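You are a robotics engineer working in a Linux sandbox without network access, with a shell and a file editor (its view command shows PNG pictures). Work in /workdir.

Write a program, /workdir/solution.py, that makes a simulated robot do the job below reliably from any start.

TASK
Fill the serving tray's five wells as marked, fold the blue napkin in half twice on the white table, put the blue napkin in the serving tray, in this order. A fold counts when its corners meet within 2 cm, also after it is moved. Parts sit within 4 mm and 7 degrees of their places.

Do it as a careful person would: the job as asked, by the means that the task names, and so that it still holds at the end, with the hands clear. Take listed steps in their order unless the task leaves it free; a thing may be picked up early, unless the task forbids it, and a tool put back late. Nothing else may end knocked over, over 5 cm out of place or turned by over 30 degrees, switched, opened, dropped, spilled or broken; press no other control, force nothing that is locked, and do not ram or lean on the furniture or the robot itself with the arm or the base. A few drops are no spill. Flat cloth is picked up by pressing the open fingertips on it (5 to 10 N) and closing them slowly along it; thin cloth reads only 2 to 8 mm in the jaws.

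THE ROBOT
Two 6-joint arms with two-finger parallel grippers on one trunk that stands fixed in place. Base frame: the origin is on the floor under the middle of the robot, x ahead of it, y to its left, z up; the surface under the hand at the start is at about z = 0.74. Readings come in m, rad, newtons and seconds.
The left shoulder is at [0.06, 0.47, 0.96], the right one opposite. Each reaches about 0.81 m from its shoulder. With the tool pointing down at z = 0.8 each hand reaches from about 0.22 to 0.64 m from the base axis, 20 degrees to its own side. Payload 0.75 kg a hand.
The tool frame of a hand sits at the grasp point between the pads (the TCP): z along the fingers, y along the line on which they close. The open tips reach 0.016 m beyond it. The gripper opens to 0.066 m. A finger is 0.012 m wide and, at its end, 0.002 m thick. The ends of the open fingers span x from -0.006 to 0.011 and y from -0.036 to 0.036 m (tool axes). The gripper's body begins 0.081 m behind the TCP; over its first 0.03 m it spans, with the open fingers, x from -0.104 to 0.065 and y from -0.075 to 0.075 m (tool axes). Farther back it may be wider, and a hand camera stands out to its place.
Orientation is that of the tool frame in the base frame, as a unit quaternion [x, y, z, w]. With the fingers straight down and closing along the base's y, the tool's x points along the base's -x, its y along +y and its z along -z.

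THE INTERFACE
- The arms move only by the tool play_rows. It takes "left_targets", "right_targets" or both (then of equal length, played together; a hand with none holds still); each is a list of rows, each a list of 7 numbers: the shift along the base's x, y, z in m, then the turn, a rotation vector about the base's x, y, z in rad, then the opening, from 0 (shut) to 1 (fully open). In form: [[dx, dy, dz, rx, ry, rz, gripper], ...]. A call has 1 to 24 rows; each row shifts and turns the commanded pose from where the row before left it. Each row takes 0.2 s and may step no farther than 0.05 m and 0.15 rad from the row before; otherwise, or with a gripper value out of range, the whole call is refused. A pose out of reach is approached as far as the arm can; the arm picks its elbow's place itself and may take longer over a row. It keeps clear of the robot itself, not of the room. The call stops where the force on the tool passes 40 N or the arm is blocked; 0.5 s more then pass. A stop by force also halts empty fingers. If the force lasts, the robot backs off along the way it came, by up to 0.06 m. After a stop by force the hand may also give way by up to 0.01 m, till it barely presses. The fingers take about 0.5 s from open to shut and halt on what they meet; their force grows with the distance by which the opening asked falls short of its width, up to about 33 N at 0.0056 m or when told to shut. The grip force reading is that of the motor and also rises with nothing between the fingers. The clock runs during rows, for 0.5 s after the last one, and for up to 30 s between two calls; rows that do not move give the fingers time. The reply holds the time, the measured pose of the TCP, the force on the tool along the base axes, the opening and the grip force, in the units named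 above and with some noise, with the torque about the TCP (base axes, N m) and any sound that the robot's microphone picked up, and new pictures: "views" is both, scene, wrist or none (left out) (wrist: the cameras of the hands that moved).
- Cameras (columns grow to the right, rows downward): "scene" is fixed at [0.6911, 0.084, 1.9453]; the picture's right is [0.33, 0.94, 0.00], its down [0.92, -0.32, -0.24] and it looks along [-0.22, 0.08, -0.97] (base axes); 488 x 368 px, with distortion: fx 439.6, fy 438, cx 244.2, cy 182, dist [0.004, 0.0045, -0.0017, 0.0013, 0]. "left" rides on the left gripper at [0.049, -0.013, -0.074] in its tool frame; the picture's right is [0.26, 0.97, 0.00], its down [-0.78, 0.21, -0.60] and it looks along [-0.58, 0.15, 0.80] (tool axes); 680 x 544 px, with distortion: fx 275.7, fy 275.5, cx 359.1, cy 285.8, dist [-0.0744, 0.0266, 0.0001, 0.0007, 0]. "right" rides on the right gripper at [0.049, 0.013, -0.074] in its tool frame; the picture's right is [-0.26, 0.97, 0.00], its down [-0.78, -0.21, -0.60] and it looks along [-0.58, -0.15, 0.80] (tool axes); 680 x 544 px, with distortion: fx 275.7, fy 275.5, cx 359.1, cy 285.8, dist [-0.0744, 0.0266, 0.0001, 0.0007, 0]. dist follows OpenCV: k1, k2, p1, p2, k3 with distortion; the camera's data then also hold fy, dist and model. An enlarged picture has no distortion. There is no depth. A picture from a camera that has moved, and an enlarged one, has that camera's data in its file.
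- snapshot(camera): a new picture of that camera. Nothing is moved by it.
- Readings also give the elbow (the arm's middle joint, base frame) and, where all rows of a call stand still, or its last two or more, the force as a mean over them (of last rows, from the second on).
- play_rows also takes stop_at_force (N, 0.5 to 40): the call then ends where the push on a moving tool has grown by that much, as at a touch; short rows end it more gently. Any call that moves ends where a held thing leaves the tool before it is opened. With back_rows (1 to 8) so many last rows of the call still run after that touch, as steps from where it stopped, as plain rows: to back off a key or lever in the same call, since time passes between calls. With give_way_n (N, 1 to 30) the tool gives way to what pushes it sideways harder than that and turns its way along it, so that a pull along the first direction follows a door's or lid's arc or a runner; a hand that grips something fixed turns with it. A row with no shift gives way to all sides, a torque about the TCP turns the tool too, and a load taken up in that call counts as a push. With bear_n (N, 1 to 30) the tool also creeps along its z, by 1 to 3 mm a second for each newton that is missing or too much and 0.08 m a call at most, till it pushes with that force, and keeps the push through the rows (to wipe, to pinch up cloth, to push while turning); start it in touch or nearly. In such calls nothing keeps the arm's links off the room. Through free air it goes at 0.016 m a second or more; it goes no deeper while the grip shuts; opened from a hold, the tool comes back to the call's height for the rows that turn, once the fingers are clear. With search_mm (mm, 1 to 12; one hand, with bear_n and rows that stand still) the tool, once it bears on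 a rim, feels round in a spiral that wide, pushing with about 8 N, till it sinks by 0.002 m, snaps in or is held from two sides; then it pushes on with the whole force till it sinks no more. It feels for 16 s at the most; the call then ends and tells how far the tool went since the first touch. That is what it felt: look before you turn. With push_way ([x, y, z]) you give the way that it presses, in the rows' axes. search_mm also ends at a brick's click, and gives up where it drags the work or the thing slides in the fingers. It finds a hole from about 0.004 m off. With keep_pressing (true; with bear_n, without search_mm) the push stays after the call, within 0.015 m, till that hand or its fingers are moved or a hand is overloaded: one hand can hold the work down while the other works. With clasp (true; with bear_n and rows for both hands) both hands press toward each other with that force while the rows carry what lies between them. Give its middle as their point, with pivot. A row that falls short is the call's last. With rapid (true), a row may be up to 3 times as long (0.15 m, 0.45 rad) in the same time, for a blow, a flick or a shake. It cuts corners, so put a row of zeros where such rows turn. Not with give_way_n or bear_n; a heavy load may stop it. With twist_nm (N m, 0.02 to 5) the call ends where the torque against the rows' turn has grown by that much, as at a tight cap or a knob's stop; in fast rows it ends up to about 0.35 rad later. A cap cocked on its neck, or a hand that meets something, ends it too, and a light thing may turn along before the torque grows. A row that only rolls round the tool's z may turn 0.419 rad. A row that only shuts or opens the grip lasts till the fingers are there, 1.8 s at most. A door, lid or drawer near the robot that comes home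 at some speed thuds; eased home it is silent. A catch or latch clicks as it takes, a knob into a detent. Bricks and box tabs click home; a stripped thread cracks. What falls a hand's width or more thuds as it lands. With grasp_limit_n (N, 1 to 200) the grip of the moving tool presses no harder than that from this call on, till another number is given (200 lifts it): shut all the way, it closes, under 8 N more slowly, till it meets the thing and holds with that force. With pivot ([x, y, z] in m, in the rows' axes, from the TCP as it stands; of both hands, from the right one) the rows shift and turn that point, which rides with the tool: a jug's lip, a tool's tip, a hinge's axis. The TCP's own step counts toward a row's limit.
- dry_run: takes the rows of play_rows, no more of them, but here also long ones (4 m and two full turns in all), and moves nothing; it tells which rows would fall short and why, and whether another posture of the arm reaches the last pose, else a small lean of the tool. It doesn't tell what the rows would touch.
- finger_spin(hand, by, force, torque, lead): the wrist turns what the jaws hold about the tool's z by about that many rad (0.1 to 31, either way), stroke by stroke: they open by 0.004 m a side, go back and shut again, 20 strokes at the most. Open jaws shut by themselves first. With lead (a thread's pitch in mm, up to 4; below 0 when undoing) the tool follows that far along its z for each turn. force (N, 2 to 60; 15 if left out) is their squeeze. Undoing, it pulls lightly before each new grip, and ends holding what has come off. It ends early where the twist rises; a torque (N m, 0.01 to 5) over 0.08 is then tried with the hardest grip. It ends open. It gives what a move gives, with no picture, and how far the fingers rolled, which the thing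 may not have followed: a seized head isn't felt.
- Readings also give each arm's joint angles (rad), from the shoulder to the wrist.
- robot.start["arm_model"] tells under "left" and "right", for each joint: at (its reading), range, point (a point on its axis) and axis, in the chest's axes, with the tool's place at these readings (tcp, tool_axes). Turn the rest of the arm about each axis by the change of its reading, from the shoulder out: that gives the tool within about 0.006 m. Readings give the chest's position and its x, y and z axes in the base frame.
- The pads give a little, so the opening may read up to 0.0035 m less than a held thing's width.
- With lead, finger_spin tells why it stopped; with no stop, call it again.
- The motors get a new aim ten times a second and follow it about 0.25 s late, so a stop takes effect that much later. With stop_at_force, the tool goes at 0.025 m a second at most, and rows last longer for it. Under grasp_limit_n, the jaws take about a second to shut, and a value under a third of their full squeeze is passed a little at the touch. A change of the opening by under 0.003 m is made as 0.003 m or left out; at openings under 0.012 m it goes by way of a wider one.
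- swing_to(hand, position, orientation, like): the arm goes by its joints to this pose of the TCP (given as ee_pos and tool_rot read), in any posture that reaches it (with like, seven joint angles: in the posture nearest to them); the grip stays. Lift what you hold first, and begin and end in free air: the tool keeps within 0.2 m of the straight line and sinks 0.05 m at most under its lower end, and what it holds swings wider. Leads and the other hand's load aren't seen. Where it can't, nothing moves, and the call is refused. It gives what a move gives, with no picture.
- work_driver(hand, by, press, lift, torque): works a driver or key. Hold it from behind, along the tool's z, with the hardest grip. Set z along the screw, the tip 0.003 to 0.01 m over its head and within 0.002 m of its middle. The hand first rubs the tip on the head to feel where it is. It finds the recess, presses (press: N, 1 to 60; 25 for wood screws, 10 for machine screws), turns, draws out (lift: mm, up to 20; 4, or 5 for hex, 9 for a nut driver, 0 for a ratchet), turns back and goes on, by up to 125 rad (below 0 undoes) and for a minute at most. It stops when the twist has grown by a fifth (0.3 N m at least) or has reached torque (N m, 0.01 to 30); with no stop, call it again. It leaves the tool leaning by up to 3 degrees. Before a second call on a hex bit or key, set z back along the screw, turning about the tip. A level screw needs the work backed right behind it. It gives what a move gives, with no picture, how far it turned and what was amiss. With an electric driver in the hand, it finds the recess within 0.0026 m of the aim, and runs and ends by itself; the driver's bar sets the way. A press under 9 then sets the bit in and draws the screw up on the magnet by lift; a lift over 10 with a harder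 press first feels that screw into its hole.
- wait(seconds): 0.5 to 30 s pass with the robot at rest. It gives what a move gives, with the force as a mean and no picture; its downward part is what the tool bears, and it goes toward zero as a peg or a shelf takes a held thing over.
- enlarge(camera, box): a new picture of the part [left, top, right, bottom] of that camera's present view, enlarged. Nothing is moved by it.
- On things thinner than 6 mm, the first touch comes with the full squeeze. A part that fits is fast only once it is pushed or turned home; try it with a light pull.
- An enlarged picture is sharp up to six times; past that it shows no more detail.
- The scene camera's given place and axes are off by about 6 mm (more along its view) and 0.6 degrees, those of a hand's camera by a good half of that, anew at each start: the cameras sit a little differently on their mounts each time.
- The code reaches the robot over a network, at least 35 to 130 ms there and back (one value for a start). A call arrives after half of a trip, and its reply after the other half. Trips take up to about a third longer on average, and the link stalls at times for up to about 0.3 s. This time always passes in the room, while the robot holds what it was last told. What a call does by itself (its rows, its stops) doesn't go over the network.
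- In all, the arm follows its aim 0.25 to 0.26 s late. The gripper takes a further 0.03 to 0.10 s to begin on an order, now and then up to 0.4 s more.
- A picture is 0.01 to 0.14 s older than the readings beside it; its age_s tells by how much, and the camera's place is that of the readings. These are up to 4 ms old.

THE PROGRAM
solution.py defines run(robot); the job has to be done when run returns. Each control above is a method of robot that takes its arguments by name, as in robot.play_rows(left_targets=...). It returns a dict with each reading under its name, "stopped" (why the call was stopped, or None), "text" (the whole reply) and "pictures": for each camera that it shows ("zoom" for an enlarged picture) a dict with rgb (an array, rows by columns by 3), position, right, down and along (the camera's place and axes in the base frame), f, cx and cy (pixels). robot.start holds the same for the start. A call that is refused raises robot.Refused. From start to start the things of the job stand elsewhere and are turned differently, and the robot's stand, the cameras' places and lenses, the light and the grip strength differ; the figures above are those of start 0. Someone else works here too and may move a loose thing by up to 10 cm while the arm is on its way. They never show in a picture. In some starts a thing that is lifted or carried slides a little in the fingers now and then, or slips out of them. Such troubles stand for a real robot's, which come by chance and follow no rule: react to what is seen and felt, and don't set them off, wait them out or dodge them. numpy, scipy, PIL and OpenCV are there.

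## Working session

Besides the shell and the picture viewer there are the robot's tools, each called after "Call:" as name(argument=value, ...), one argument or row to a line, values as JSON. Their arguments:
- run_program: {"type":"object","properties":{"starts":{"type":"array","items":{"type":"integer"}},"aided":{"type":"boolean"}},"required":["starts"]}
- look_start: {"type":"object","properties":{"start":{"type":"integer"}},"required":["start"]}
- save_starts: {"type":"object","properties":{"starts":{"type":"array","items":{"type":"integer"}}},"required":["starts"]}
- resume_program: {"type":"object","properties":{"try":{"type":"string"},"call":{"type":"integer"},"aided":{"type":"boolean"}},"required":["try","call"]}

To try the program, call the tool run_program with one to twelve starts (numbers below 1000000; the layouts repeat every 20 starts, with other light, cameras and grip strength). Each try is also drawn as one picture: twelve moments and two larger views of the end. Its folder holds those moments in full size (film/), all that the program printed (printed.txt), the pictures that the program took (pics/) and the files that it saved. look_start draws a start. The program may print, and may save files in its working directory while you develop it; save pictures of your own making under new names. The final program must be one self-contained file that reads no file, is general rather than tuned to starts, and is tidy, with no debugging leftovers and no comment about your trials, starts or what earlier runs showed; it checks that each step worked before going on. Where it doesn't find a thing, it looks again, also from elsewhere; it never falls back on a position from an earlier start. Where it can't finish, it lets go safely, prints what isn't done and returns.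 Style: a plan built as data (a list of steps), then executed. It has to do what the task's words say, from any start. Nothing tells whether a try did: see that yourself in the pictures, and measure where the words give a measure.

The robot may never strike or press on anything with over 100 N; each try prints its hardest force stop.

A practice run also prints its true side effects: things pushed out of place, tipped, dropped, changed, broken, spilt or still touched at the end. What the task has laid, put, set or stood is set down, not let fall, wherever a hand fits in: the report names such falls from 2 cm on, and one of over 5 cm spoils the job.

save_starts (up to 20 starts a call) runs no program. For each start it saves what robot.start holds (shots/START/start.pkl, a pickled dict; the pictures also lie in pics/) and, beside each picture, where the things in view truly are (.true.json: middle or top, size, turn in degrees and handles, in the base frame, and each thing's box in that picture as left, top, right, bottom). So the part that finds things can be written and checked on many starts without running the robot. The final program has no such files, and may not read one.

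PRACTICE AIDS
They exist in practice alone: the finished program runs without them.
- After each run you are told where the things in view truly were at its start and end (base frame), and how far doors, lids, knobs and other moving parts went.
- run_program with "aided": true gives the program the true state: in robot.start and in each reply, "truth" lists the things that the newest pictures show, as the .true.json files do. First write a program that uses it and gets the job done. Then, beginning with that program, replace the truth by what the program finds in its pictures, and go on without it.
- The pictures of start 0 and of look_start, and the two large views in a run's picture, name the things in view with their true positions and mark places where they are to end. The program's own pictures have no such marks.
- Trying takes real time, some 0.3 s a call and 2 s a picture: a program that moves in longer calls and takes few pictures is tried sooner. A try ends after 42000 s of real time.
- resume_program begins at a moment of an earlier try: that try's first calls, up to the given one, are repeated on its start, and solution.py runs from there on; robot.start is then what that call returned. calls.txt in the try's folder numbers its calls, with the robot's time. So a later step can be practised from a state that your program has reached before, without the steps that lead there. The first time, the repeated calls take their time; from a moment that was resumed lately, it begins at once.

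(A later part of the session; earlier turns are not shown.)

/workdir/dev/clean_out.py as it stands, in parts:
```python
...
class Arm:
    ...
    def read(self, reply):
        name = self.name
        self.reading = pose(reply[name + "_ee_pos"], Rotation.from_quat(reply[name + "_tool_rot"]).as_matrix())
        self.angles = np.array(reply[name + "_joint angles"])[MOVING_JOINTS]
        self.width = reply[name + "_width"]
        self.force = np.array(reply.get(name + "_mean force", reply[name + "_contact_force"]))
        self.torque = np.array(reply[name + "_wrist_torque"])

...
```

```bash
cd /workdir && n1=$(grep -n "seeing the tray\|the tray and its parts" dev/clean_out.py | head -1 | cut -d: -f1); grep -n "^# ---" dev/clean_out.py; sed -n 338,402p dev/clean_out.py; sed -n "${n1},$((n1+345))p" dev/clean_out.py
```

```text
18:# ---------------------------------------------------------------- geometry
81:# ---------------------------------------------------------------- pictures
255:# ---------------------------------------------------------------- the arms
682:# ---------------------------------------------------------------- seeing the napkin
850:# ---------------------------------------------------------------- seeing the tray and its parts
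1195:# ---------------------------------------------------------------- filling the wells
1718:# ---------------------------------------------------------------- taking hold of cloth
1828:# ---------------------------------------------------------------- the first fold
1983:# ---------------------------------------------------------------- the second fold
2098:# ---------------------------------------------------------------- laying the napkin in the tray
2193:# ---------------------------------------------------------------- the plan
    def rows(self, plan, plain):
        """The rows of play_rows for a list of readings with their openings, and the command after each of them.

        Plain rows keep the lead as it is. A row that moves the fingers gets a small shift, or it would wait for them.
        """
        rows, commands, aim, angles, opening = [], [self.command], self.aim, self.angles_for(self.aim), self.opening
        for reading, width in plan:
            if plain:
                command = nudged(reading, gap(self.aim, self.command))
            else:
                before, angles = angles, self.angles_for(reading)
                self.senses = np.clip(self.senses + wrap(angles - before) / 0.001, -1, 1)
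                self.trim *= np.exp(-np.linalg.norm(gap(aim, reading)[:3]) / 0.1)
                command = nudged(reading, self.lead(angles) + self.trim)
            step = gap(commands[-1], command)
            if len(plan) > 2 and width != opening and np.linalg.norm(step[:2]) < 0.00095:
                step[:2] += unit(reading[:2, 0]) * np.copysign(0.001, step[:2] @ reading[:2, 0])
            step /= max(1.0, np.linalg.norm(step[:3]) / 0.0495, np.linalg.norm(step[3:]) / 0.148)
            rows.append([*step.tolist(), float(np.clip(width / FULL_OPENING, 0, 1))])
            commands.append(nudged(commands[-1], step))
            aim, opening = reading, width
        return rows, commands[1:]

    def kinematics(self, angles):
        """The tool's pose at these joint angles, and how it moves with each of them."""
        frame, axes, points = np.eye(4), [], []
        for axis, point, change in zip(self.joint_axes, self.joint_points, angles - self.rest_angles):
            axes.append(frame[:3, :3] @ axis)
            points.append(apply(frame, point))
            rotation = cv2.Rodrigues(axis * change)[0]
            frame = frame @ pose(point - rotation @ point, rotation)
        tool = frame @ self.rest_tool
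        return tool, np.r_[np.cross(axes, tool[:3, 3] - points).T, np.transpose(axes)]

    def angles_for(self, tool, wrist=None):
        """The joint angles that give this pose, with the elbow up and the wrist bent down (1), up (-1) or as it is."""
        reach = apply(tool, self.wrist) - self.shoulder
        rest_reach = self.joint_points[4] - self.shoulder
        swing = wrap(heading(reach) - heading(rest_reach)) * self.joint_axes[0, 2]
        angles = np.r_[self.rest_angles[0] + swing, 0.3, 1.6, 0.0, 1.2, 0.0]
        angles[5] = turn_vector(tool[:3, :3] @ self.kinematics(angles)[0][:3, :3].T) @ self.kinematics(angles)[1][3:, 5]
        for _ in range(14):
            reached, slopes = self.kinematics(angles)
            step = np.linalg.solve(slopes.T @ slopes + 1e-5 * np.eye(6), slopes.T @ gap(reached, tool))
            angles = angles + step / max(1.0, 2.5 * abs(step).max())
            if abs(step).max() < 2e-4:
                break
        if angles[4] * (wrist or self.angles[4]) < 0:
            angles[3:] = angles[3:] * [1, -1, 1] + [np.pi, 0, np.pi]
        return np.r_[angles[:3], wrap(angles[3:])]

    def bring(self, angles, joints, point, target):
        """Changes these three of the angles till the point, given in the tool's frame, is at the target."""
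        for _ in range(5):
            tool, slopes = self.kinematics(angles)
            moves = slopes[:3, joints] + np.cross(slopes[3:, joints].T, tool[:3, :3] @ point).T
            angles[joints] += np.linalg.solve(moves.T @ moves + 1e-5 * np.eye(3), moves.T @ (target - apply(tool, point)))
        return self.kinematics(angles)[0]

    def wrist_way(self, angles, wrist_angles, tips):
        """Readings that take the fingertips through these points while the wrist's joints turn evenly to these angles."""
        angles, way = angles.copy(), []
        for tip, wrist in zip(tips, np.linspace(angles[3:], wrist_angles, len(tips) + 1)[1:]):
            angles[3:] = wrist
            way.append(self.bring(angles, [0, 1, 2], TIP, tip))
# ---------------------------------------------------------------- seeing the tray and its parts

# The tray's frame lies on the table under its middle, with x along the row of wells and y toward that row.
TRAY_HALF = np.array([0.1495, 0.165])
BLOCK_Y, BLOCK_TOP, RIM_TOP, FLOOR_TOP, WELL_FLOOR = 0.075, 0.032, 0.0242, 0.006, 0.018
WELL_Y, LABEL_Y, LABEL_HALF = 0.1283, 0.087, np.array([0.02235, 0.00776])
BAY_MIDDLE, BAY_HALF = np.array([0.0, -0.0415, FLOOR_TOP]), np.array([0.141, 0.115])
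TRAY_BOXES = np.array([[[-0.15, 0.073, 0], [0.15, 0.165, BLOCK_TOP]], [[-0.15, -0.165, 0], [0.15, -0.156, RIM_TOP]],
                       [[-0.15, -0.165, 0], [-0.141, 0.075, RIM_TOP]], [[0.141, -0.165, 0], [0.15, 0.075, RIM_TOP]],
                       [[-0.15, -0.165, 0], [0.15, 0.165, FLOOR_TOP]]])
WELL_LOOK, SIDE_LOOK = (0.45, 0.5, 0.5, 0.0), (0.5, 0.75, 0.9, 0.5)
CORNER_SIGNS = np.array([[-1, -1], [1, -1], [1, 1], [-1, 1]])

# A part's top is a bright ring as wide as its wall, or a cap with holes; hue is log(red / green) and log(blue / green)
# there. It is held depth below its top. Its well lies behind the label with its name, which has the given look.
Part = namedtuple("Part", "name radius foot height wall holes hue contrast depth well_x well_radius label")
GLASS = Part("juice glass", 0.028, 0.0245, 0.080, 0.0024, 0, (0.05, 0.0), 0.1, 0.009, -0.11246, 0.02733, (-0.46, -0.77, -0.91, 0.4))
DIP = Part("dip pot", 0.025, 0.0215, 0.046, 0.003, 0, (-0.4, -0.3), 0.3, 0.003, -0.04316, 0.02436, (0.09, -0.54, -0.36, 0.25))
BUTTER = Part("butter pot", 0.0215, 0.018, 0.042, 0.003, 0, (0.15, -0.9), 0.3, 0.003, 0.02012, 0.02084, (-0.64, -0.76, -0.15, 0.35))
SALT = Part("salt shaker", 0.013, 0.013, 0.0535, 0.0, 6, (0.03, 0.0), 0.4, 0.011, 0.07341, 0.01531, (-0.69, -0.91, -1.03, 0.45))
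PEPPER = Part("pepper shaker", 0.013, 0.013, 0.0535, 0.0, 3, (0.03, 0.0), 0.4, 0.011, 0.12135, 0.01518, (0.6, 0.43, 0.3, 0.0))
PARTS = (BUTTER, DIP, SALT, PEPPER, GLASS)
HOLE_RING, CAP_RISE = 0.0055, 0.0012
ROLLING_WAYS = np.eye(6)[[0, 1, 5]] * [1, 1, 1, 30, 30, 30]
FAINT_MATCH, LEAST_MATCH, FAIR_MATCH, SURE_MATCH, WHITE_SHARE = 0.22, 0.3, 0.38, 0.68, 0.8


def ring(count):
    angles = np.arange(count) * 2 * np.pi / count
    return np.stack([np.cos(angles), np.sin(angles), 0 * angles], 1)


def standing(part, ground, yaw, slant=0.0):
    """The frame of the part's top when it stands at this point, slanting toward yaw."""
    axes = turn(UP * yaw) @ turn(Y * slant)
    return pose(ground + UP * part.foot * np.sin(slant) + axes[:, 2] * part.height, axes)


def lying(part, ground, yaw):
    """The frame of the part's top when it lies on its side over this point, with its top toward yaw."""
    axes = turn(UP * yaw) @ turn(Y * np.arctan2(part.height, part.radius - part.foot))
    return pose(ground + UP * (part.radius + part.foot) / 2 + axes[:, 2] * part.height / 2, axes)


def lies(top):
    return top[2, 2] < 0.85


def box_distance(points, boxes):
    beyond = np.maximum(boxes[:, 0] - points[:, None], points[:, None] - boxes[:, 1])
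    return np.linalg.norm(np.maximum(beyond, 0), axis=2).min()


def ground_height(points):
    """How high a part stands at these places in the tray's frame: on the table, in the bay, on the block or in a well."""
    on_tray = (abs(points[:, :2]) < TRAY_HALF).all(1)
    in_well = np.min([np.hypot(points[:, 0] - part.well_x, points[:, 1] - WELL_Y) for part in PARTS], 0) < 0.012
    return np.select([in_well, on_tray & (points[:, 1] > BLOCK_Y), on_tray], [WELL_FLOOR + 0.003, BLOCK_TOP, FLOOR_TOP], 0.0)


def beyond_bay(points):
    """How far these points of the tray's frame lie outside its bay."""
    return (abs(points - BAY_MIDDLE)[..., :2] - BAY_HALF).max(-1)


def propped(part, top, tray):
    """The frame of the lying part's top if, with its foot in the bay, it rests on whatever edge it reaches across."""
    local = inverse(tray) @ top
    foot, yaw = axis_points(part, local)[2], heading(local[:3, 2])
    if beyond_bay(foot) > -0.5 * part.foot:
        return top
    underside = np.linspace([part.foot, 0, -part.height], [part.radius, 0, -0.004], 20)
    for slant in np.arange(np.arctan2(part.height, part.radius - part.foot), 0.6, -0.035):
        local = standing(part, np.r_[foot[:2], FLOOR_TOP], yaw, slant)
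        if box_distance(apply(local, underside), TRAY_BOXES[:4]) > 0:
            break
    return tray @ local


def axis_points(part, top):
    """The top, middle and foot of the part."""
    return apply(top, np.outer([0, -0.5, -1], UP * part.height))


def tray_edges(eye):
    """The tray's edges as seen from this point, all in the tray's frame."""
    edges = Edges()
    for part in PARTS:
        edges += Edges.circle([part.well_x, WELL_Y, BLOCK_TOP], part.well_radius, WELL_LOOK, 24)
        corners = np.c_[[part.well_x, LABEL_Y] + CORNER_SIGNS * LABEL_HALF, [BLOCK_TOP] * 4]
        for index, count in enumerate((11, 4, 11, 4)):
            edges += Edges.line(corners[index], corners[(index + 1) % 4], part.label, count)
    x, y = TRAY_HALF
    corners = np.array([[-x, -y], [x, -y], [x, BLOCK_Y], [x, y], [-x, y], [-x, BLOCK_Y]])
    for start, end in zip(corners, np.roll(corners, -1, 0)):
        facing = np.cross([*(end - start), 0], UP)[:2] @ (eye[:2] - start) > 0
        height = 0 if facing else BLOCK_TOP if min(start[1], end[1]) >= BLOCK_Y else RIM_TOP
        edges += Edges.line([*start, height], [*end, height], SIDE_LOOK, int(np.linalg.norm(end - start) / 0.008))
    return edges


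def spot_tray(view):
    """The tray's frame, roughly: where its brown shape and its two coloured labels match the picture best."""
    plan = Map(view, (0.0, -0.6), (1.1, 0.85), TABLE_Z + RIM_TOP, 0.005)
    red, green, blue = np.moveaxis(np.log(plan.shade + 0.03), -1, 0)
    brown = np.clip((red - blue - 0.15) / 0.15, 0, 1) * (green < -0.6) * (red > green)
    layers = np.dstack([brown, blue > -0.4, green - red > 0.25, (green - blue > 0.5) & (green > -0.8)]).astype(np.float32)
    offsets = np.arange(-48, 49) * plan.cell
    options = []
    for yaw in np.radians(np.arange(0, 360, 4)):
        local = (grid(offsets, offsets, [0]) @ turn(UP * yaw)).reshape(len(offsets), len(offsets), 3)[..., :2]
        beyond = (abs(local) - TRAY_HALF).max(-1)
        labels = [(abs(local - [part.well_x, LABEL_Y]) < LABEL_HALF + 0.002).all(-1) for part in (DIP, BUTTER)]
        shapes = [beyond < 0, (beyond > 0) & (beyond < 0.02), *labels]
        template = np.dstack([shape * weight / shape.sum() for shape, weight in zip(shapes, (3, 1, 0.6, 0.6))])
        _, score, _, cell = cv2.minMaxLoc(cv2.matchTemplate(layers, template.astype(np.float32), cv2.TM_CCORR))
        options.append((score, yaw, plan.place(np.add(cell, 48))[0]))
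    _, yaw, middle = max(options, key=lambda option: option[0])
    return flat(middle, yaw)


def fit_tray(view, frame):
    """The tray's frame from a rough one, and how far the scene camera has to be moved for its size to be right.

    None if the tray is not there.
    """
    camera = inverse(frame) @ view.camera
    edges, shifts = tray_edges(camera[:3, 3]), np.arange(-0.018, 0.0181, 0.003)
    rough = best_camera(view, edges, camera, np.zeros(3), grid(shifts, shifts, [0], [0], [0], 4 * shifts), 3)
    steps = np.c_[np.eye(6)[:, [0, 1, 5]] * [0.01, 0.01, 0.05], np.r_[0.015 * unit(rough[:3, 3]), 0, 0, 0]]
    fit = Fit(view, lambda x: edges, lambda x: nudged(rough, steps @ x, np.zeros(3)), np.zeros(4), (5, 3, 3))
    if fit.share < 0.45:
        return None
    frame = view.camera @ inverse(nudged(rough, steps[:, :3] @ fit.x[:3], np.zeros(3)))
    return frame, frame[:3, :3] @ steps[:3, 3] * fit.x[3]


def circle_colours(view, frame, steps, radii, count):
    """The log colours on circles round the frame's origin after each of the steps, and where the second is in view."""
    circles = (np.reshape(radii, (-1, 1, 1)) * ring(count)).reshape(-1, 3) @ frame[:3, :3].T
    points = frame[:3, 3] + steps[:, None, :3] + circles + np.cross(steps[:, None, 3:], circles)
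    pixels = view.project(points).reshape(len(steps), len(radii), count, 2)
    return np.log(view.colour(pixels) + 8), view.sees(pixels[:, 1])


def top_match(view, part, frame, steps, width):
    """How well the picture shows the part's top after each of these steps from the frame at its middle; 1 is best.

    The top is lighter than what lies beside it, unless that is white.
    """
    radii = part.radius + np.array([-width, width, width - part.wall, -width - part.wall][:4 if part.wall else 2])
    colours, seen = circle_colours(view, frame, steps, radii, 36)
    hues = colours[:, 0, :, ::2] - colours[:, 0, :, 1:2]
    light = colours[..., 1:].mean(-1) if part.hue[1] > -0.1 else colours[..., 1]
    rises = (light[:, ::2] - light[:, 1::2]) * np.where(colours[:, 1::2].min(-1) > np.log(WHITE_SHARE * view.white), -1, 1)
    rise = np.maximum(np.tanh(rises / part.contrast), -0.4).mean(1)
    return (rise * np.exp(-((hues - part.hue) ** 2).sum(-1) / 0.3) * seen).sum(1) / np.maximum(seen.sum(1), 22)


def outline(view, part, frame, count=48):
    """Points round the part as the camera sees it with its top at the frame, and the directions that lead out of it."""
    rims = apply(frame, np.r_[part.radius * ring(32), part.foot * ring(32) - UP * part.height])
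    hull = rims[cv2.convexHull(view.project(rims).astype(np.float32), returnPoints=False)[:, 0]]
    hull = np.r_[hull, hull[:1]]
    ways = np.r_[0, np.cumsum(np.linalg.norm(np.diff(view.project(hull), axis=0), axis=1))]
    points = np.stack([np.interp(np.arange(count) * ways[-1] / count, ways, values) for values in hull.T], 1)
    return points, unit(np.cross(np.roll(points, -1, 0) - np.roll(points, 1, 0), points - view.camera[:3, 3]))


def stepped(points, frame, steps):
    """The points after each of these small steps of the frame."""
    return points + steps[:, None, :3] + np.cross(steps[:, None, 3:], points - frame[:3, 3])


def outline_colours(view, part, frame, steps, width):
    """The log colours just inside and just outside the part's outline after each of the steps, and which are in view."""
    points, outward = outline(view, part, frame)
    pixels = [view.project(stepped(points, frame, steps) + side * width * outward) for side in (-1, 1)]
    return *(np.log(view.colour(each) + 8) for each in pixels), view.sees(pixels[1])


def outline_match(view, part, frame, steps, width):
    """How well the picture shows the part's outline after each of the steps, against any background."""
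    inner, outer, seen = outline_colours(view, part, frame, steps, 0.7 * width)
    return (np.tanh(np.linalg.norm(inner - outer, axis=-1) / 0.5) * seen).sum(1) / np.maximum(seen.sum(1), 24)


def shows_top(view, part, top):
    """Whether the camera sees enough of the part's top to place it; a cap that is seen nearly edge-on does not do."""
    return part.wall or unit(view.camera[:3, 3] - top[:3, 3]) @ top[:3, 2] > 0.4


def close_match(view, part, frame, steps, width):
    """Like top_match, but from near by: by both edges of a rim, or by the holes in a cap."""
    if part.wall:
        radii = part.radius + 0.45 * np.array([width, -width] * 2) - [0, 0, part.wall, part.wall]
        colours, _ = circle_colours(view, frame, steps, radii, 48)
        return np.tanh(np.linalg.norm(colours[:, ::2] - colours[:, 1::2], axis=-1) / (2 * part.contrast)).mean((1, 2))
    colours, _ = circle_colours(view, frame @ pose(UP * CAP_RISE), steps, HOLE_RING + np.array([0, -0.002, 0.002]), 48)
    light = colours.mean(-1)
    dark = np.tanh((light[:, 1:].min(1) - light[:, 0]) / 0.5)
    dark -= np.maximum(np.roll(dark, 3, 1), np.roll(dark, -3, 1)).clip(0)
    return dark.clip(0).reshape(len(steps), part.holes, -1).mean(1).max(1)


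def hue_match(view, part, colours):
    """Near 1 for those of the log colours that have the hue of the part's side."""
    colours = colours - np.log(view.whites + 8)
    return np.exp(-((colours[..., ::2] - colours[..., 1:2] - part.hue) ** 2).sum(-1) / (0.1 + 0.3 * np.dot(part.hue, part.hue)))


def tint_match(view, part, frame, steps):
    """What the glass adds to its match after each of the steps by greying the brown tray; in dim light its rim is faint."""
    if part is not GLASS:
        return np.zeros(len(steps))
    inner, outer, _ = outline_colours(view, part, frame, steps, 0.003)
    browner = (outer - inner) @ [1, -0.5, -0.5]
    return 0.4 * (np.tanh(browner / 0.08) * hue_match(view, part, inner)).mean(1) - 0.1


def side_points(view, part, top, angles, depths):
    """Points on the part's side, at these angles from where it faces the camera and these depths below its top."""
    facing = heading(apply(inverse(top), view.camera[:3, 3]))
    return apply(top, [part.foot * level(facing + angle) - UP * depth for angle in angles for depth in depths])


def side_match(view, part, frame, steps, width):
    """How well the picture shows the lying part after each of the steps: by its hue, its outline and a shaker's cap."""
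    inner, outer, _ = outline_colours(view, part, frame, steps, width + 0.002)
    change = inner - outer - 0.85 * (inner - outer).mean(-1, keepdims=True)
    depths = np.r_[0.003, 0.006, np.linspace(0.3, 0.85, 4) * part.height]
    points = side_points(view, part, frame, np.linspace(-0.8, 0.8, 5), depths)
    colours = np.log(view.colour(view.project(stepped(points, frame, steps))) + 8).reshape(len(steps), 5, -1, 3)
    score = np.sqrt(hue_match(view, part, colours).mean((1, 2)))
    score *= (np.tanh(np.linalg.norm(change, axis=-1) / 0.2) * np.sqrt(hue_match(view, part, inner))).mean(1)
    if part.holes:
        light = np.quantile(colours[..., 1], 0.3, axis=1) - np.log(view.white)
        cap, side = light[:, :2].mean(1), light[:, 2:].mean(1)
        apart = np.tanh((side + 0.65) / 0.25)
        score *= (0.8 + 0.2 * np.tanh(np.sign(apart) * (side - cap) / 0.3)) * (0.5 + 0.5 * abs(apart))
    return score


def refine_top(view, part, frame, ways, reach, match=top_match):
    """The frame of the part's top, sought up to reach along each of the ways (steps of length 1), and its match."""
    for spacing, width in ((0.0015 if match is top_match else 0.001, 0.0014), (0.0004, 0.001), (0.00015, 0.0008)):
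        offsets = spacing * np.arange(-round(reach / spacing), round(reach / spacing) + 1)
        steps = grid(*[offsets] * len(ways)) @ ways
        scores = match(view, part, frame, steps, width)
        frame, reach = nudged(frame, steps[scores.argmax()]), spacing
    return frame, scores.max()


def side_light(views, part, top):
    """How light the part's side is, from the pictures that show it; lying, it is better lit and gleams along its middle."""
    lights, weights = [], []
    for view in views:
        eye = apply(inverse(top), view.camera[:3, 3])
        angles = (-0.7, 0.7) if lies(top) else (0.0,)
        pixels = view.project(side_points(view, part, top, angles, np.linspace(0.02, 0.04, 6)))
        lights.append(view.colour(pixels)[:, 2].reshape(-1, 6).mean(1).min() / view.white / len(angles))
        weights.append(view.sees(pixels).all() * np.clip((np.hypot(*eye[:2]) - part.radius) / np.linalg.norm(eye), 0, 0.37))
    return np.average(lights, weights=np.square(weights) + 1e-9)


def cap_contrast(view, part, top):
    """How much a shaker's side just below its top differs from that farther down, as it does at the cap."""
    points = side_points(view, part, top, np.linspace(-0.9, 0.9, 7), (0.0035, 0.006, 0.013, 0.016))
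    light = np.log(view.colour(view.project(points))[:, 1] + 8).reshape(7, 2, 2).mean(2)
    return np.median(abs(light[:, 0] - light[:, 1]))


def refine_lying(view, part, top, tray, reach):
    """The frame of the top of the part that lies about there, its match, and how well its taper or its cap fits."""
    for _ in range(4):
        top, match = refine_top(view, part, top, ROLLING_WAYS, reach, side_match)
        resting = propped(part, top, tray)
        if abs(resting[2, 2] - top[2, 2]) < 0.06:
            break
        top = resting
    fine, fit = refine_top(view, part, top, ROLLING_WAYS, 0.003, outline_match)
    return fine, match, cap_contrast(view, part, top) + cap_contrast(view, part, fine) if part.holes else fit


def refine_either_way(view, part, top, tray, reach):
    """The same if the part may also lie the other way round; it has to be seen from its side."""
    ends = axis_points(part, top)
    reversed_top = lying(part, np.r_[ends[1, :2], ends[:, 2].min() - part.foot], heading(-top[:3, 2]))
    tops, matches, fits = zip(*[refine_lying(view, part, guess, tray, reach) for guess in (top, reversed_top)])
    return tops[np.argmax(fits)], max(matches), max(fits)


def spot_standing(view, part, tray, places):
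    """The frame of the part's top where it seems most to stand at one of the places, and its match."""
    off_rim = abs((abs(apply(inverse(tray), places)[:, :2]) - TRAY_HALF).max(1) + 0.0045) > 0.0045 + 0.7 * part.foot
    frame, steps = pose(tray[:3, 3] + UP * part.height), np.c_[places - tray[:3, 3], 0 * places][off_rim]
    scores, tints = np.concatenate([[top_match(view, part, frame, chunk, 0.0015), tint_match(view, part, frame, chunk)]
                                    for chunk in np.array_split(steps, 20)], 1)
    best = np.argmax(scores + tints)
    top, match = refine_top(view, part, nudged(frame, steps[best]), np.eye(6)[:2], 0.003)
    return top, (match + scores[best]) / 2


def spot_lying(view, part, tray, places):
    """The same for a part that lies on its side; its match is lowered to compare with that of a standing one."""
    colours = np.log(view.colour(view.project(places + UP * part.radius), 3) + 8)
    places = places[np.argsort(-hue_match(view, part, colours))[:max(1, (hue_match(view, part, colours) > 0.4).sum())]]
    guesses, middle = [], view.on_plane(view.size / 2, TABLE_Z)[0]
    for yaw in np.radians(np.arange(0, 360, 15)):
        chunks = np.array_split(np.c_[places - middle, 0 * places], len(places) // 500 + 1)
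        scores = np.concatenate([side_match(view, part, lying(part, middle, yaw), chunk, 0.002) for chunk in chunks])
        guesses.append((scores.max(), places[scores.argmax()], yaw))
    options = [refine_either_way(view, part, lying(part, place, yaw), tray, 0.005)
               for _, place, yaw in sorted(guesses, key=lambda guess: -guess[0])[:2]]
    top, match, _ = max(options, key=lambda option: option[1])
    return top, match - (0.18 if part.wall else 0.08)


def spot_part(view, part, tray, others, mistakes):
    """The frame of the part's top on or near the tray, clear of the tops of the others; None if it is not seen.

    A find outside the bay counts for less, and so does one that is like an earlier mistake.
    """
    best = (LEAST_MATCH, None)
    for in_bay in (True, False):
        for spot, spacing in ((spot_standing, 0.002), (spot_lying, 0.004)):
            offsets = np.arange(-0.24, 0.24, spacing)
            places = grid(offsets, offsets, [0])
            places = places[(beyond_bay(places) < -0.5 * part.foot) == in_bay]
            places = apply(tray, places + np.outer(ground_height(places), UP))
            for other, top in others.items():
                for point in axis_points(other, top)[:, :2]:
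                    places = places[np.linalg.norm(places[:, :2] - point, axis=1) > 0.9 * (part.radius + other.radius)]
            top, match = spot(view, part, tray, places)
            match += tint_match(view, part, top, np.zeros((1, 6)))[0]
            local = inverse(tray) @ top
            beyond = beyond_bay(axis_points(part, local))
            match -= 0.1 * (beyond.max() > 0.004 if local[2, 2] < 0.15 else beyond[2] > -0.5 * part.foot)
            match -= 0.15 * sum(lies(each) == lies(top) and np.linalg.norm(gap(each, local)[:2]) < 0.01 for each in mistakes)
            best = max(best, (match, top), key=lambda option: option[0])
            if best[0] > SURE_MATCH:
                return best[1]
    return best[1]


# ---------------------------------------------------------------- filling the wells
```

```bash
cd /workdir && sed -n 1195,1717p dev/clean_out.py
```

```text
# ---------------------------------------------------------------- filling the wells

DOWN = [0, 0, -1]
YAWS = np.radians(np.arange(0, 360, 12))
PAD = np.array([0.0025, 0.0, 0.0])
CRUISE_Z = TABLE_Z + 0.138
WELL_AIMS = ((0, 0), (0.001, -0.001), (0, 0), (-0.001, 0.001))
PARKS = {"left": ([0.24, 0.56, 1.0], [0.12, 0.70, 1.0]), "right": ([0.24, -0.50, 1.0], [0.12, -0.66, 1.0])}
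FURNITURE = np.array([[[-0.3, -0.7, 0.0], [0.19, 0.7, 0.84]], [[0.0, -1.0, 0.0], [1.2, 1.0, TABLE_Z]]])
HAND_BOXES = np.array([[[-0.026, -0.076, -0.098], [0.026, 0.076, -0.068]], [[-0.106, -0.023, -0.135], [-0.03, 0.023, -0.092]],
                       [[0.02, -0.03, -0.088], [0.066, 0.03, -0.062]], [[-0.03, -0.03, -0.23], [0.03, 0.03, -0.098]]])
HAND_POINTS = np.concatenate([grid(*np.linspace(low, high, 5).T) for low, high in HAND_BOXES])


class Cramped(Trouble):
    """There is no room for the hand at a part."""


def finger_points(opening):
    """Points on the fingers and in the space that they close on, in the tool's frame."""
    return np.array([(x, share * (opening / 2 + 0.003 + 0.34 * back), TIP[2] - back) for back in np.arange(0, 0.085, 0.007)
                     for x in np.linspace(-0.002 - 0.35 * back, 0.009 + 0.2 * back, 3) for share in np.linspace(-1, 1, 5)])


def hand_points(opening):
    """Points on the hand, in the tool's frame."""
    return np.r_[HAND_POINTS, finger_points(opening)]


def cruising(arm, tool):
    """This pose, raised if need be till the hand clears all that stands on the table."""
    return arm.leaning(raised(tool, max(0.0, CRUISE_Z - tool[2, 3])), spare=0.008)


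def parked(arm, place):
    return pose(PARKS[arm.name][place], pointing_down(-0.3 * arm.hand))


def park(body, arms, place=0):
    """Takes the hands out of the scene camera's way."""
    body.travel({arm: [cruising(arm, arm.tool), parked(arm, place)] for arm in arms})


def unwind(body, arm):
    """If the forearm is rolled far round, raises the hand with its wrist as it is and swings it to its parking place."""
    if abs(arm.angles[3]) > 1.4:
        angles, tip = arm.angles_for(arm.aim), apply(arm.aim, TIP)
        body.play({arm: arm.wrist_way(angles, angles[3:], np.linspace(tip, [*tip[:2], CRUISE_Z + 0.04], 6))})
        body.swing(arm, arm.reading_for(parked(arm, 0), 1), 1)


def stand_down(body):
    """Sets down what the hands hold, lets go, and takes them away."""
    holders = {arm: 0.0 for arm in body.arms.values() if arm.opening == 0 and arm.width > THINNEST_HOLD}
    for _ in range(3 if holders else 0):
        body.grip(holders, rows=24, bear_n=2, push_way=DOWN)
    for arm in holders:
        body.grip({arm: min(FULL_OPENING, arm.width + 0.02)}, rows=4)
        body.move({arm: raised(arm.tool, 0.1)}, step=0.02)


class Tray:
    """Where the tray stands and where the top of each part is; the parts' frames are kept in the tray's frame."""

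    def __init__(self):
        self.frame, self.tops, self.seated, self.mistakes = np.eye(4), {}, set(), []

    def top(self, part):
        return self.frame @ self.tops[part]

    def seat(self, part):
        """Where the part's top is when it stands in its well."""
        return self.frame @ pose([part.well_x, WELL_Y, WELL_FLOOR + part.height])

    def is_seated(self, view, part):
        top, match = refine_top(view, part, self.seat(part), np.eye(6)[:2], 0.006)
        astray = np.linalg.norm(gap(self.seat(part), top)[:2])
        if part in self.seated:
            return match > FAINT_MATCH and astray < 0.0055
        return match + tint_match(view, part, top, np.zeros((1, 6)))[0] > FAIR_MATCH and astray < 0.004

    def put(self, part, top):
        self.tops[part] = inverse(self.frame) @ top

    def survey(self, body):
        """Finds the tray and its parts from above, with the arms parked elsewhere if something is missing."""
        for place in range(2):
            park(body, body.arms.values(), place)
            rough = spot_tray(body.scene_view())
            view = body.scene_view(apply(rough, np.c_[CORNER_SIGNS * (TRAY_HALF + 0.04), np.zeros(4)]))
            found = fit_tray(view, rough)
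            if found is None:
                continue
            self.frame, shift = found
            body.scene_shift += shift
            view.camera[:3, 3] += shift
            tops = {part: self.seat(part) for part in PARTS if self.is_seated(view, part)}
            self.seated = set(tops)
            for part in PARTS:
                top = None if part in tops else spot_part(view, part, self.frame, tops, self.mistakes)
                if top is not None:
                    tops[part] = top
            self.tops = {part: inverse(self.frame) @ top for part, top in tops.items()}
            if len(tops) == len(PARTS):
                break
        if not self.tops:
            raise Trouble("the tray and its parts are not in sight")
        return view

    def look(self, body, arm, loose=0.001):
        """The hand camera's picture, placed by the tray's edges in it; None if they are not where they should be."""
        view = body.hand_view(arm)
        for part in self.tops:
            ends = [apply(self.top(part), part.radius * ring(12) - UP * depth) for depth in (0, part.height)]
            cv2.fillConvexPoly(view.hidden, cv2.convexHull(view.project(np.concatenate(ends)).astype(np.int32)), 1)
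        for slide in (loose, 0.004):
            moved = arm.take_bearings(view, lambda eye: tray_edges(apply(inverse(self.frame), eye)).moved(self.frame), slide)
            if moved is not None:
                self.frame = moved @ self.frame
                return body.hand_view(arm)
        return None

    def clearance(self, points, apart=None):
        """How near these points come to the tray and the parts other than apart."""
        local = apply(inverse(self.frame), points)
        distances = [box_distance(local, TRAY_BOXES)]
        for part, top in self.tops.items():
            if part != apart:
                x, y, z = apply(inverse(top), local).T
                beyond = np.c_[np.hypot(x, y) - part.radius, z, -z - part.height]
                distances.append(np.linalg.norm(np.maximum(beyond, 0), axis=1).min())
        return min(distances)


def get_bearings(body, tray):
    """Finds the tray and the parts, learns how the left hand truly lies, and tells the two shakers apart."""
    arm, views = body.left, [tray.survey(body)]
    for turned, aside in ((-0.7, 0.03), (0.7, -0.03), (0.0, 0.06), (-1.4, -0.06)):
        middle = tray.frame[:3, 3] + UP * 0.165
        yaw = arm.bearing(middle) + turned
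        over = arm.leaning(pose(middle + aside * np.cross(UP, level(arm.bearing(middle))), pointing_down(yaw)), spare=0.03)
        body.travel({arm: over}, {arm: FULL_OPENING}, views="wrist")
        views += filter(None, [tray.look(body, arm)])
        if len(views) > 2:
            break
    if len(views) < 2:
        raise Trouble("the left hand's camera does not find the tray")
    loose = [part for part in (PEPPER, SALT) if part in tray.tops and part not in tray.seated]
    lights = sorted((side_light(views, part, tray.top(part)), index) for index, part in enumerate(loose))
    if len(loose) == 2:
        tray.tops[PEPPER], tray.tops[SALT] = [tray.tops[loose[index]] for _, index in lights]
    elif loose and not tray.seated & {PEPPER, SALT}:
        tray.tops[SALT if lights[0][0] > 0.24 else PEPPER] = tray.tops.pop(loose[0])


def holding(part, top, axes):
    """The tool's pose when it holds the part whose top is there."""
    return pose(top[:3, 3] - UP * part.depth - axes[:3, :3] @ PAD, axes)


def wide_opening(part):
    return min(FULL_OPENING, 2 * part.radius + 0.022)


def unease(arm, tray, part, tool, opening):
    """What speaks against this pose of the hand at the part: little room and a stretched arm; infinite if it can't be."""
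    if arm.span(tool) > LONGEST_SPAN - 0.012:
        return np.inf
    fingers = np.maximum(apply(tool, finger_points(opening)), [-np.inf, -np.inf, TABLE_Z + FLOOR_TOP + 0.014])
    points = np.r_[apply(tool, HAND_POINTS), fingers]
    room = min(tray.clearance(points, part), box_distance(points, FURNITURE))
    if room < 0.002 or not arm.reaches(tool):
        return np.inf
    return 0.008 / min(room, 0.014) + 12 * max(0.0, arm.span(tool) - 0.54)


def repeats(tool, tried):
    """How many of the tried poses are like this one."""
    return sum(np.linalg.norm(gap(tool, other)) < 0.3 for other in tried)


def choose_grips(arm, tray, part, tried):
    """The tool's axes for taking the part and for seating it: equally leant, in reach, clear, and with a good view.

    Those like the tried ones are shunned.
    """
    landmarks = apply(tray.frame, tray_edges(UP).points)

    def options(top, lean, opening):
        for yaw in YAWS:
            tool = holding(part, top, pointing_down(yaw, lean))
            cost = unease(arm, tray, part, tool, opening)
            if cost < np.inf:
                x, y, z = apply(inverse(tool @ arm.mount), landmarks).T
                in_view = (abs(x) < 1.1 * z) & (abs(y + 0.6 * z) < 0.4 * z)
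                yield cost + 20 / (in_view.sum() + 8) + 0.4 * repeats(tool, tried), arm.angles_for(tool)[5], tool

    choices = []
    for lean in np.radians([0, 8, -8, 16, -16, 22, -22, 28, -28, 33, -33, 38, -38, 43, -43]):
        if choices and min(choice[0] for choice in choices) < 1.4 + 1.5 * abs(lean):
            break
        if part.holes and lean < -0.3:
            continue
        places = list(options(tray.seat(part), lean, 2 * part.radius + 0.008))
        for cost, roll, pick in options(tray.top(part), lean, wide_opening(part)) if places else ():
            choices += [(cost + more + 1.5 * abs(lean) + 0.2 * abs(end - roll) + 0.05 * abs(roll - arm.angles[5]), pick, place)
                        for more, end, place in places if abs(end - roll) < 2.2]
    if not choices:
        raise Cramped(f"there is no room to hold the {part.name}")
    cost, pick, place = min(choices, key=lambda choice: choice[0])
    return pick, place


def take_part(body, tray, part, axes):
    """Grips the part where it stands; returns the frame of its top in the tool's frame, or None if that failed."""
    arm = body.left

    def over(height):
        return raised(holding(part, tray.top(part), axes), height + part.depth + TIP[2])

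    def sight(*searches):
        view, top = tray.look(body, arm) or body.hand_view(arm), tray.top(part)
        for match, reach in searches if shows_top(view, part, top) else ():
            top, score = refine_top(view, part, top, np.eye(6)[:2], reach, match)
            if score < LEAST_MATCH:
                tray.mistakes.append(tray.tops[part])
                return False
        tray.put(part, top)
        return True

    body.travel({arm: [cruising(arm, arm.tool), cruising(arm, over(0.02)), over(0.02)]}, {arm: wide_opening(part)}, views="wrist")
    if not sight((top_match, 0.015)):
        return None
    if np.linalg.norm(gap(arm.tool, over(0.02))[:2]) > 0.006:
        body.travel({arm: over(0.016)})
    body.ease(arm, PAD, apply(over(0.005), PAD), 0.012, views="wrist")
    if not sight((top_match, 0.005), (close_match, 0.003)):
        return None
    goal = apply(tray.top(part), -UP * part.depth)
    if not body.ease(arm, PAD, goal, 0.012) and apply(arm.tool, PAD)[2] < goal[2] + 0.005:
        body.grip({arm: 0.0}, rows=3, views="wrist")
        if abs(arm.width - 2 * part.radius + 0.001) < 0.005 and sight((close_match, 0.005)):
            held = inverse(arm.tool) @ tray.top(part)
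            return held if shows_top(body.hand_view(arm), part, tray.top(part)) else pose(-Y * apply(held, -UP * part.depth)) @ held
        body.grip({arm: wide_opening(part)})
    body.move({arm: raised(arm.tool, 0.04)}, step=0.02)
    return None


def carry_way(arm, tray, part, held, goal, spare=0.012):
    """The lowest way to the goal on which the hand and the part in it clear the other things by spare."""
    foot = apply(held, np.concatenate([part.radius * ring(12) - UP * share * part.height for share in (0, 0.5, 1)]))
    points = np.r_[hand_points(arm.width), foot]
    for height in np.arange(goal[2, 3], goal[2, 3] + 0.09, 0.008):
        ends = [raised(tool, max(0.0, height - tool[2, 3])) for tool in (arm.tool, goal)]
        if min(tray.clearance(apply(tool, points), part) for tool in arm.way_between(*ends, 0.01)[:-1] or ends) > spare:
            break
    return [*ends, goal]


def find_in_hand(view, part, top, across):
    """The frame of the held part's top, expected at top, with across the line on which the fingers close.

    None if the part has tilted or slid too far to be seated.
    """
    if not shows_top(view, part, top):
        return top
    ways = np.array([[*np.cross(across, UP), 0, 0, 0], [*UP, 0, 0, 0], [0, 0, 0, *(25 * across)]])
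    slid, best = refine_top(view, part, top, ways if part.wall else np.eye(6)[:2], 0.008, close_match)
    same, step = close_match(view, part, top, np.zeros((1, 6)), 0.0008)[0], gap(top, slid)
    if same > max(LEAST_MATCH, 0.8 * best):
        return top
    slight = np.linalg.norm(step[3:]) < 0.06 if part.wall else np.linalg.norm(step[:2]) < 0.003
    return slid if slight and best > LEAST_MATCH else None


def seat_part(body, tray, part, held, axes):
    """Lowers the held part into its well and lets go; False, with the hand raised, if it slides or does not go in."""
    arm, depth = body.left, BLOCK_TOP - WELL_FLOOR

    def over_well():
        top = pose(tray.seat(part)[:3, 3] + UP * (depth + 0.018), axes[:3, :3] @ held[:3, :3])
        return nudged(top, np.r_[0, 0, 0, np.cross(top[:3, 2], UP)]) @ inverse(held)

    def rim():
        return apply(tray.frame, [part.well_x, WELL_Y, BLOCK_TOP])

    def foot():
        """The place of the part's foot from the middle of the well's rim, by a look at both."""
        nonlocal held
        tray.put(part, arm.tool @ held)
        view = tray.look(body, arm) if arm.width > part.radius else None
        top = view and find_in_hand(view, part, arm.tool @ held, arm.tool[:3, 1])
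        if top is None:
            raise Trouble(f"the {part.name} or the tray has moved")
        held = inverse(arm.tool) @ top
        return apply(top, -UP * part.height) - rim()

    def lower(height, aside=0.0):
        body.ease(arm, apply(held, -UP * part.height), rim() + UP * height + aside, 0.004, views="wrist")
        return foot() - aside

    def enters(ahead, across):
        """Lowers the foot at the well's middle, or a little beside it; False if it meets the rim."""
        aside = ahead * np.cross(arm.tool[:3, 1], UP) + across * arm.tool[:3, 1]
        for height in (0.006, 0.004, 0.003, 0.002):
            if np.linalg.norm(lower(height, aside)[:2]) < 0.0008:
                break
        if lower(-0.005, aside)[2] > -0.0025:
            return False
        for _ in range(2):
            reached = lower(0.001 - depth, aside)
            if reached[2] < -0.0085:
                return np.linalg.norm(reached[:2]) < 0.003
        return False

    try:
        body.travel({arm: carry_way(arm, tray, part, held, over_well())}, step=0.03, views="wrist")
        if np.linalg.norm(foot()[:2]) > 0.006:
            body.travel({arm: over_well()})
        lower(0.011)
        if not any(enters(*aim) for aim in WELL_AIMS):
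            raise Trouble(f"the {part.name} is caught on the rim")
    except Trouble as trouble:
        print(f"Trying again: {trouble}.")
        body.move({arm: raised(arm.tool, 0.03)}, step=0.015)
        return False
    body.grip({arm: 2 * part.radius + 0.008}, rows=2)
    body.travel({arm: raised(arm.aim_tool, 0.045)}, step=0.015, views="wrist")
    tray.put(part, tray.seat(part))
    return True


def free_spots(tray, part):
    """The few places on the bay's floor that are farthest from the rim and from the other parts."""
    spots = apply(tray.frame, BAY_MIDDLE + grid(np.linspace(-0.09, 0.09, 5), np.linspace(-0.06, 0.06, 4), [0]))
    others = [tray.top(other)[:3, 3] for other in tray.tops if other != part]
    rooms = np.linalg.norm((spots[:, None] - np.reshape(others, (-1, 3)))[..., :2], axis=2).min(1, initial=0.1)
    return spots[rooms > min(0.08, 0.8 * rooms.max())]


def choose_place(arm, tray, part, start, held, goals):
    """Of the goals (costs and frames for the held part's top), the easiest from start: its cost and the tool's pose."""
    angles, best = arm.angles_for(start), (np.inf, None)
    tools = [(cost + 2 * np.linalg.norm(gap(start, top @ inverse(held)) * np.repeat([1, 0.1], 3)), top @ inverse(held))
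             for cost, top in goals]
    for cost, tool in sorted(tools, key=lambda each: each[0]):
        if cost < best[0]:
            cost += unease(arm, tray, part, tool, FULL_OPENING)
        if cost < best[0]:
            best = min(best, (cost + 0.15 * np.linalg.norm(arm.angles_for(tool) - angles), tool), key=lambda each: each[0])
    return best


def set_down(body, tray, part, held, place):
    """Lowers the held part at the tool's pose place till it touches, lets go and backs off."""
    arm = body.left
    with suppress(Trouble):
        body.travel({arm: carry_way(arm, tray, part, held, raised(place, 0.04), 0.03)}, step=0.03, views="wrist")
        tray.put(part, arm.tool @ held)
        tray.look(body, arm)
        body.travel({arm: raised(place, 0.012)}, step=0.015)
    if arm.width > part.radius:
        body.grip({arm: 0.0}, rows=8 if arm.tool[2, 3] < place[2, 3] + 0.02 else 24, bear_n=2, push_way=DOWN)
    body.grip({arm: min(FULL_OPENING, arm.width + 0.022)}, rows=4)
    body.move({arm: arm.leaning(raised(arm.tool @ pose(-0.035 * UP), 0.02))}, step=0.015, views="wrist")
    unwind(body, arm)


def put_back(body, tray, part, held):
    """Stands the held part on a free spot in the bay, where it rights itself if it has tilted in the fingers."""
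    arm = body.left
    if tray.look(body, arm) is None:
        tray.survey(body)
    goals = [(0.0, standing(part, spot, yaw)) for spot in free_spots(tray, part) for yaw in YAWS]
    place = choose_place(arm, tray, part, arm.tool, held, goals)[1]
    if place is None:
        raise Trouble(f"there is no room to put the {part.name} down")
    set_down(body, tray, part, held, place)


def side_grips(arm, tray, part, top, leans, rolls=(0,), by_ends=False, tried=()):
    """Ways to grip the lying part, easiest first: each a cost, the tool's pose, the held frame and the width to grip."""
    yaw, grips = heading(top[:3, 2]), []
    width, depth = (part.height, part.height / 2) if by_ends else (2 * part.radius, 0.3 * part.height)
    opening, ground = min(FULL_OPENING, width + 0.018), axis_points(part, top)[2, 2] - part.foot
    for lean, roll, side in grid(np.radians(leans), np.radians(rolls), [-1, 1]):
        axes = pointing_down(yaw + (side + 1 + by_ends) * np.pi / 2, side * lean)
        rolled = top @ pose(axes=turn(UP * roll))
        tool = rolled @ inverse(top) @ pose(apply(top, -depth * UP) - axes @ (TIP - 0.01 * UP), axes)
        tool = raised(tool, max(0.0, ground + 0.001 - apply(tool, finger_points(opening))[:, 2].min()))
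        cost = unease(arm, tray, part, tool, opening) + 2 * abs(roll) + 0.5 * by_ends + 1.5 * repeats(tool, tried)
        grips += [(cost, tool, inverse(tool) @ rolled, width)] * bool(cost < np.inf)
    return sorted(grips, key=lambda grip: grip[0])


def choose_righting(arm, tray, part, tried):
    """A grip on the lying part and the tool's pose that stands it up, or else lays it where there is room for that."""
    top, spots, slant = tray.top(part), free_spots(tray, part), 0.35 * np.arctan2(2 * part.foot, part.height)

    def ranked(grips, goals):
        options = [(choose_place(arm, tray, part, pick, held, goals), cost, pick, held, width) for cost, pick, held, width in grips]
        return [(cost + more, pick, held, width, place) for (more, place), cost, pick, held, width in options if more < np.inf]

    leans = np.array([26, 32, 38]) - 0.7 * np.degrees(np.arcsin(top[2, 2]))
    options = ranked(side_grips(arm, tray, part, top, leans, (0, -12, 12), tried=tried)[:6],
                     [(0.0, standing(part, spot, yaw, slant)) for spot in spots for yaw in YAWS])
    if not any(option[0] < 3.5 for option in options):
        leans = (0, -15, 15, -30, 30)
        grips = side_grips(arm, tray, part, top, leans, (0, -12, 12, -20, 20), tried=tried)[:2]
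        grips += side_grips(arm, tray, part, top, leans, by_ends=True, tried=tried)[:2 * (part.height < 0.056)]
        frames = [lying(part, spot, arm.bearing(spot) + np.pi + turned) for spot in spots for turned in (0, -0.7, 0.7, -1.3, 1.3)]
        options += ranked(grips, [(1.5 + grip[0], frame) for frame in frames for grip in side_grips(arm, tray, part, frame, (32,))[:1]])
    if not options:
        raise Cramped(f"the {part.name} has fallen over where the hand cannot take it")
    return min(options, key=lambda option: option[0])[1:]


def stand_up(body, tray, part, tried):
    """Takes the part that has fallen over and stands it in the bay, if need be by way of a better place to lie."""
    arm = body.left

    def sight(way, opening, refine, reach):
        body.travel({arm: [cruising(arm, arm.tool), cruising(arm, way), way]}, {arm: opening}, views="wrist")
        view = tray.look(body, arm) or body.hand_view(arm)
        top, match, _ = refine(view, part, tray.top(part), tray.frame, reach)
        if match < FAIR_MATCH:
            tray.mistakes.append(tray.tops[part])
            raise Trouble(f"the {part.name} does not lie where it seemed to")
        tray.put(part, top)

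    middle = axis_points(part, tray.top(part))[1]
    yaw = arm.bearing(middle) + wrap(2 * (heading(tray.top(part)[:3, 2]) - arm.bearing(middle)) + np.pi) / 2
    sight(cruising(arm, pose(middle, pointing_down(yaw))), FULL_OPENING, refine_either_way, 0.016)
    for _ in range(3):
        pick, held, width, place = choose_righting(arm, tray, part, tried)
        opening, in_part = min(FULL_OPENING, width + 0.018), inverse(tray.top(part)) @ pick
        sight(raised(pick, 0.025 + 2 * part.radius), opening, refine_lying, 0.006)
        pick = tray.top(part) @ in_part
        if unease(arm, tray, part, pick, opening) < np.inf:
            break
    else:
        return
    tried.append(pick)
    body.travel({arm: raised(pick, 2 * part.radius)})
    if not body.move({arm: pick}, step=0.01, rest=1) and arm.tool[2, 3] < pick[2, 3] + 0.005:
        body.grip({arm: 0.0}, rows=3, views="wrist")
        if abs(arm.width - width + 0.001) < 0.006:
            return set_down(body, tray, part, held, place)
        body.grip({arm: opening})
    body.move({arm: raised(arm.tool, 0.06)}, step=0.02)
    unwind(body, arm)


def rake(body, tray, part):
    """Presses the fingertips astride the lying part and draws it away from the tray's edges, into the open."""
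    arm, top, opening = body.left, tray.top(part), max(0.014, 1.1 * part.radius)
    middle = axis_points(part, top)[1]
    inward = unit((apply(tray.frame, BAY_MIDDLE) - middle) * [1, 1, 0])
    shift = inward * (0.055 if ground_height(apply(inverse(tray.frame), axis_points(part, top)))[2] else -0.03)
    tools = [arm.leaning(tip_at(middle + UP * (part.radius + 0.012), pointing_down(heading(way * top[:3, 2]))), spare=0.02)
             for way in (1, -1)]
    tool = min(tools, key=lambda tool: unease(arm, tray, part, tool, opening) + 0.1 * abs(arm.angles_for(tool)[5]))
    body.travel({arm: [cruising(arm, arm.tool), cruising(arm, tool), raised(tool, 0.03)]}, {arm: opening}, views="wrist")
    tray.look(body, arm)
    body.travel({arm: tool})
    body.grip({arm: opening}, rows=14, bear_n=4, push_way=DOWN, views="wrist")
    body.play({arm: straight(arm.aim, pose(shift) @ arm.aim, 0.005)}, bear_n=4, push_way=DOWN, views="wrist")
    body.move({arm: raised(arm.tool, 0.06)}, step=0.02)


def move_to_well(body, tray, part, tried):
    """One go at taking the standing part to its well; if it does not go in, it is stood in the bay again."""
    arm = body.left
    pick, place = choose_grips(arm, tray, part, tried)
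    tried += [pick, place]
    held = take_part(body, tray, part, pick)
    if held is None:
        return
    if seat_part(body, tray, part, held, place):
        tray.seated.add(part)
        if not tray.is_seated(tray.look(body, arm) or body.hand_view(arm), part):
            tray.seated.remove(part)
    elif arm.width > part.radius:
        put_back(body, tray, part, held)


def make_room(body, tray, part, waiting):
    """Seats the nearest other part that is not waiting for this one; with none left, draws this one into the open."""
    others = set(tray.tops) - tray.seated - {part, *waiting}
    if others:
        nearest = min(others, key=lambda other: np.linalg.norm(gap(tray.top(part), tray.top(other))[:2]))
        with suppress(Cramped):
            fill_well(body, tray, nearest, (part, *waiting))
    elif lies(tray.top(part)):
        rake(body, tray, part)
    else:
        raise Cramped(f"there is no room to hold the {part.name}")


def fill_well(body, tray, part, waiting=()):
    """Brings the part into its well; if it is not where it was seen, slides or is lost, it is sought and taken again."""
    tried = []
    for attempt in range(16):
        if attempt:
            get_bearings(body, tray)
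        try:
            if part in tray.tops and lies(tray.top(part)):
                print(f"The {part.name} has fallen over.")
                stand_up(body, tray, part, tried)
            elif part in tray.tops and part not in tray.seated:
                move_to_well(body, tray, part, tried)
        except Cramped:
            make_room(body, tray, part, waiting)
        except Trouble as trouble:
            print(f"Trying again: {trouble}.")
            stand_down(body)
            unwind(body, body.left)
        if part in tray.seated:
            return
    raise Trouble(f"the {part.name} is not in its well")
```

```bash
cd /workdir && awk 'length>120' dev/clean_out.py | wc -l; awk 'length>130' dev/clean_out.py | wc -l; python3 -c "import pyflakes" ; python3 -c "import black"; cat > dev/unused.py <<'E'
import ast,sys,re
src=open(sys.argv[1]).read(); tree=ast.parse(src)
loads={n.id for n in ast.walk(tree) if isinstance(n,ast.Name) and isinstance(n.ctx,ast.Load)}|{n.attr for n in ast.walk(tree) if isinstance(n,ast.Attribute) and isinstance(n.ctx,ast.Load)}
for n in tree.body:
    if isinstance(n,(ast.FunctionDef,ast.ClassDef)) and n.name not in loads: print('unused def',n.name)
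    if isinstance(n,ast.ClassDef):
        for m in n.body:
            if isinstance(m,ast.FunctionDef) and m.name not in loads and not m.name.startswith('__'): print('unused method',m.name)
    if isinstance(n,ast.Assign):
        for x in ast.walk(n):
            if isinstance(x,ast.Name) and isinstance(x.ctx,ast.Store) and x.id not in loads: print('unused const',x.id)
for n in ast.walk(tree):
    if isinstance(n,ast.Attribute) and isinstance(n.ctx,ast.Store) and n.attr not in loads: print('unused attr',n.attr,n.lineno)
    if isinstance(n,ast.FunctionDef):
        L={x.id for x in ast.walk(n) if isinstance(x,ast.Name) and isinstance(x.ctx,ast.Load)}
        S={x.id for x in ast.walk(n) if isinstance(x,ast.Name) and isinstance(x.ctx,ast.Store)}|{a.arg for a in n.args.args}
        NL={y for x in ast.walk(n) if isinstance(x,ast.Nonlocal) for y in x.names}
        for v in S-L-NL-{'_','self'}: print('unused local',n.name,v)
E
python3 dev/unused.py dev/clean_out.py
```

```text
65
16
unused local take_open_corner tray
unused local take_open_corner attempt
unused local fold_again tray
unused local lay_in_tray sides
unused attr torque 320Traceback (most recent call last):
  File "<string>", line 1, in <module>
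    import pyflakes
ModuleNotFoundError: No module named 'pyflakes'
Traceback (most recent call last):
  File "<string>", line 1, in <module>
    import black
ModuleNotFoundError: No module named 'black'
```

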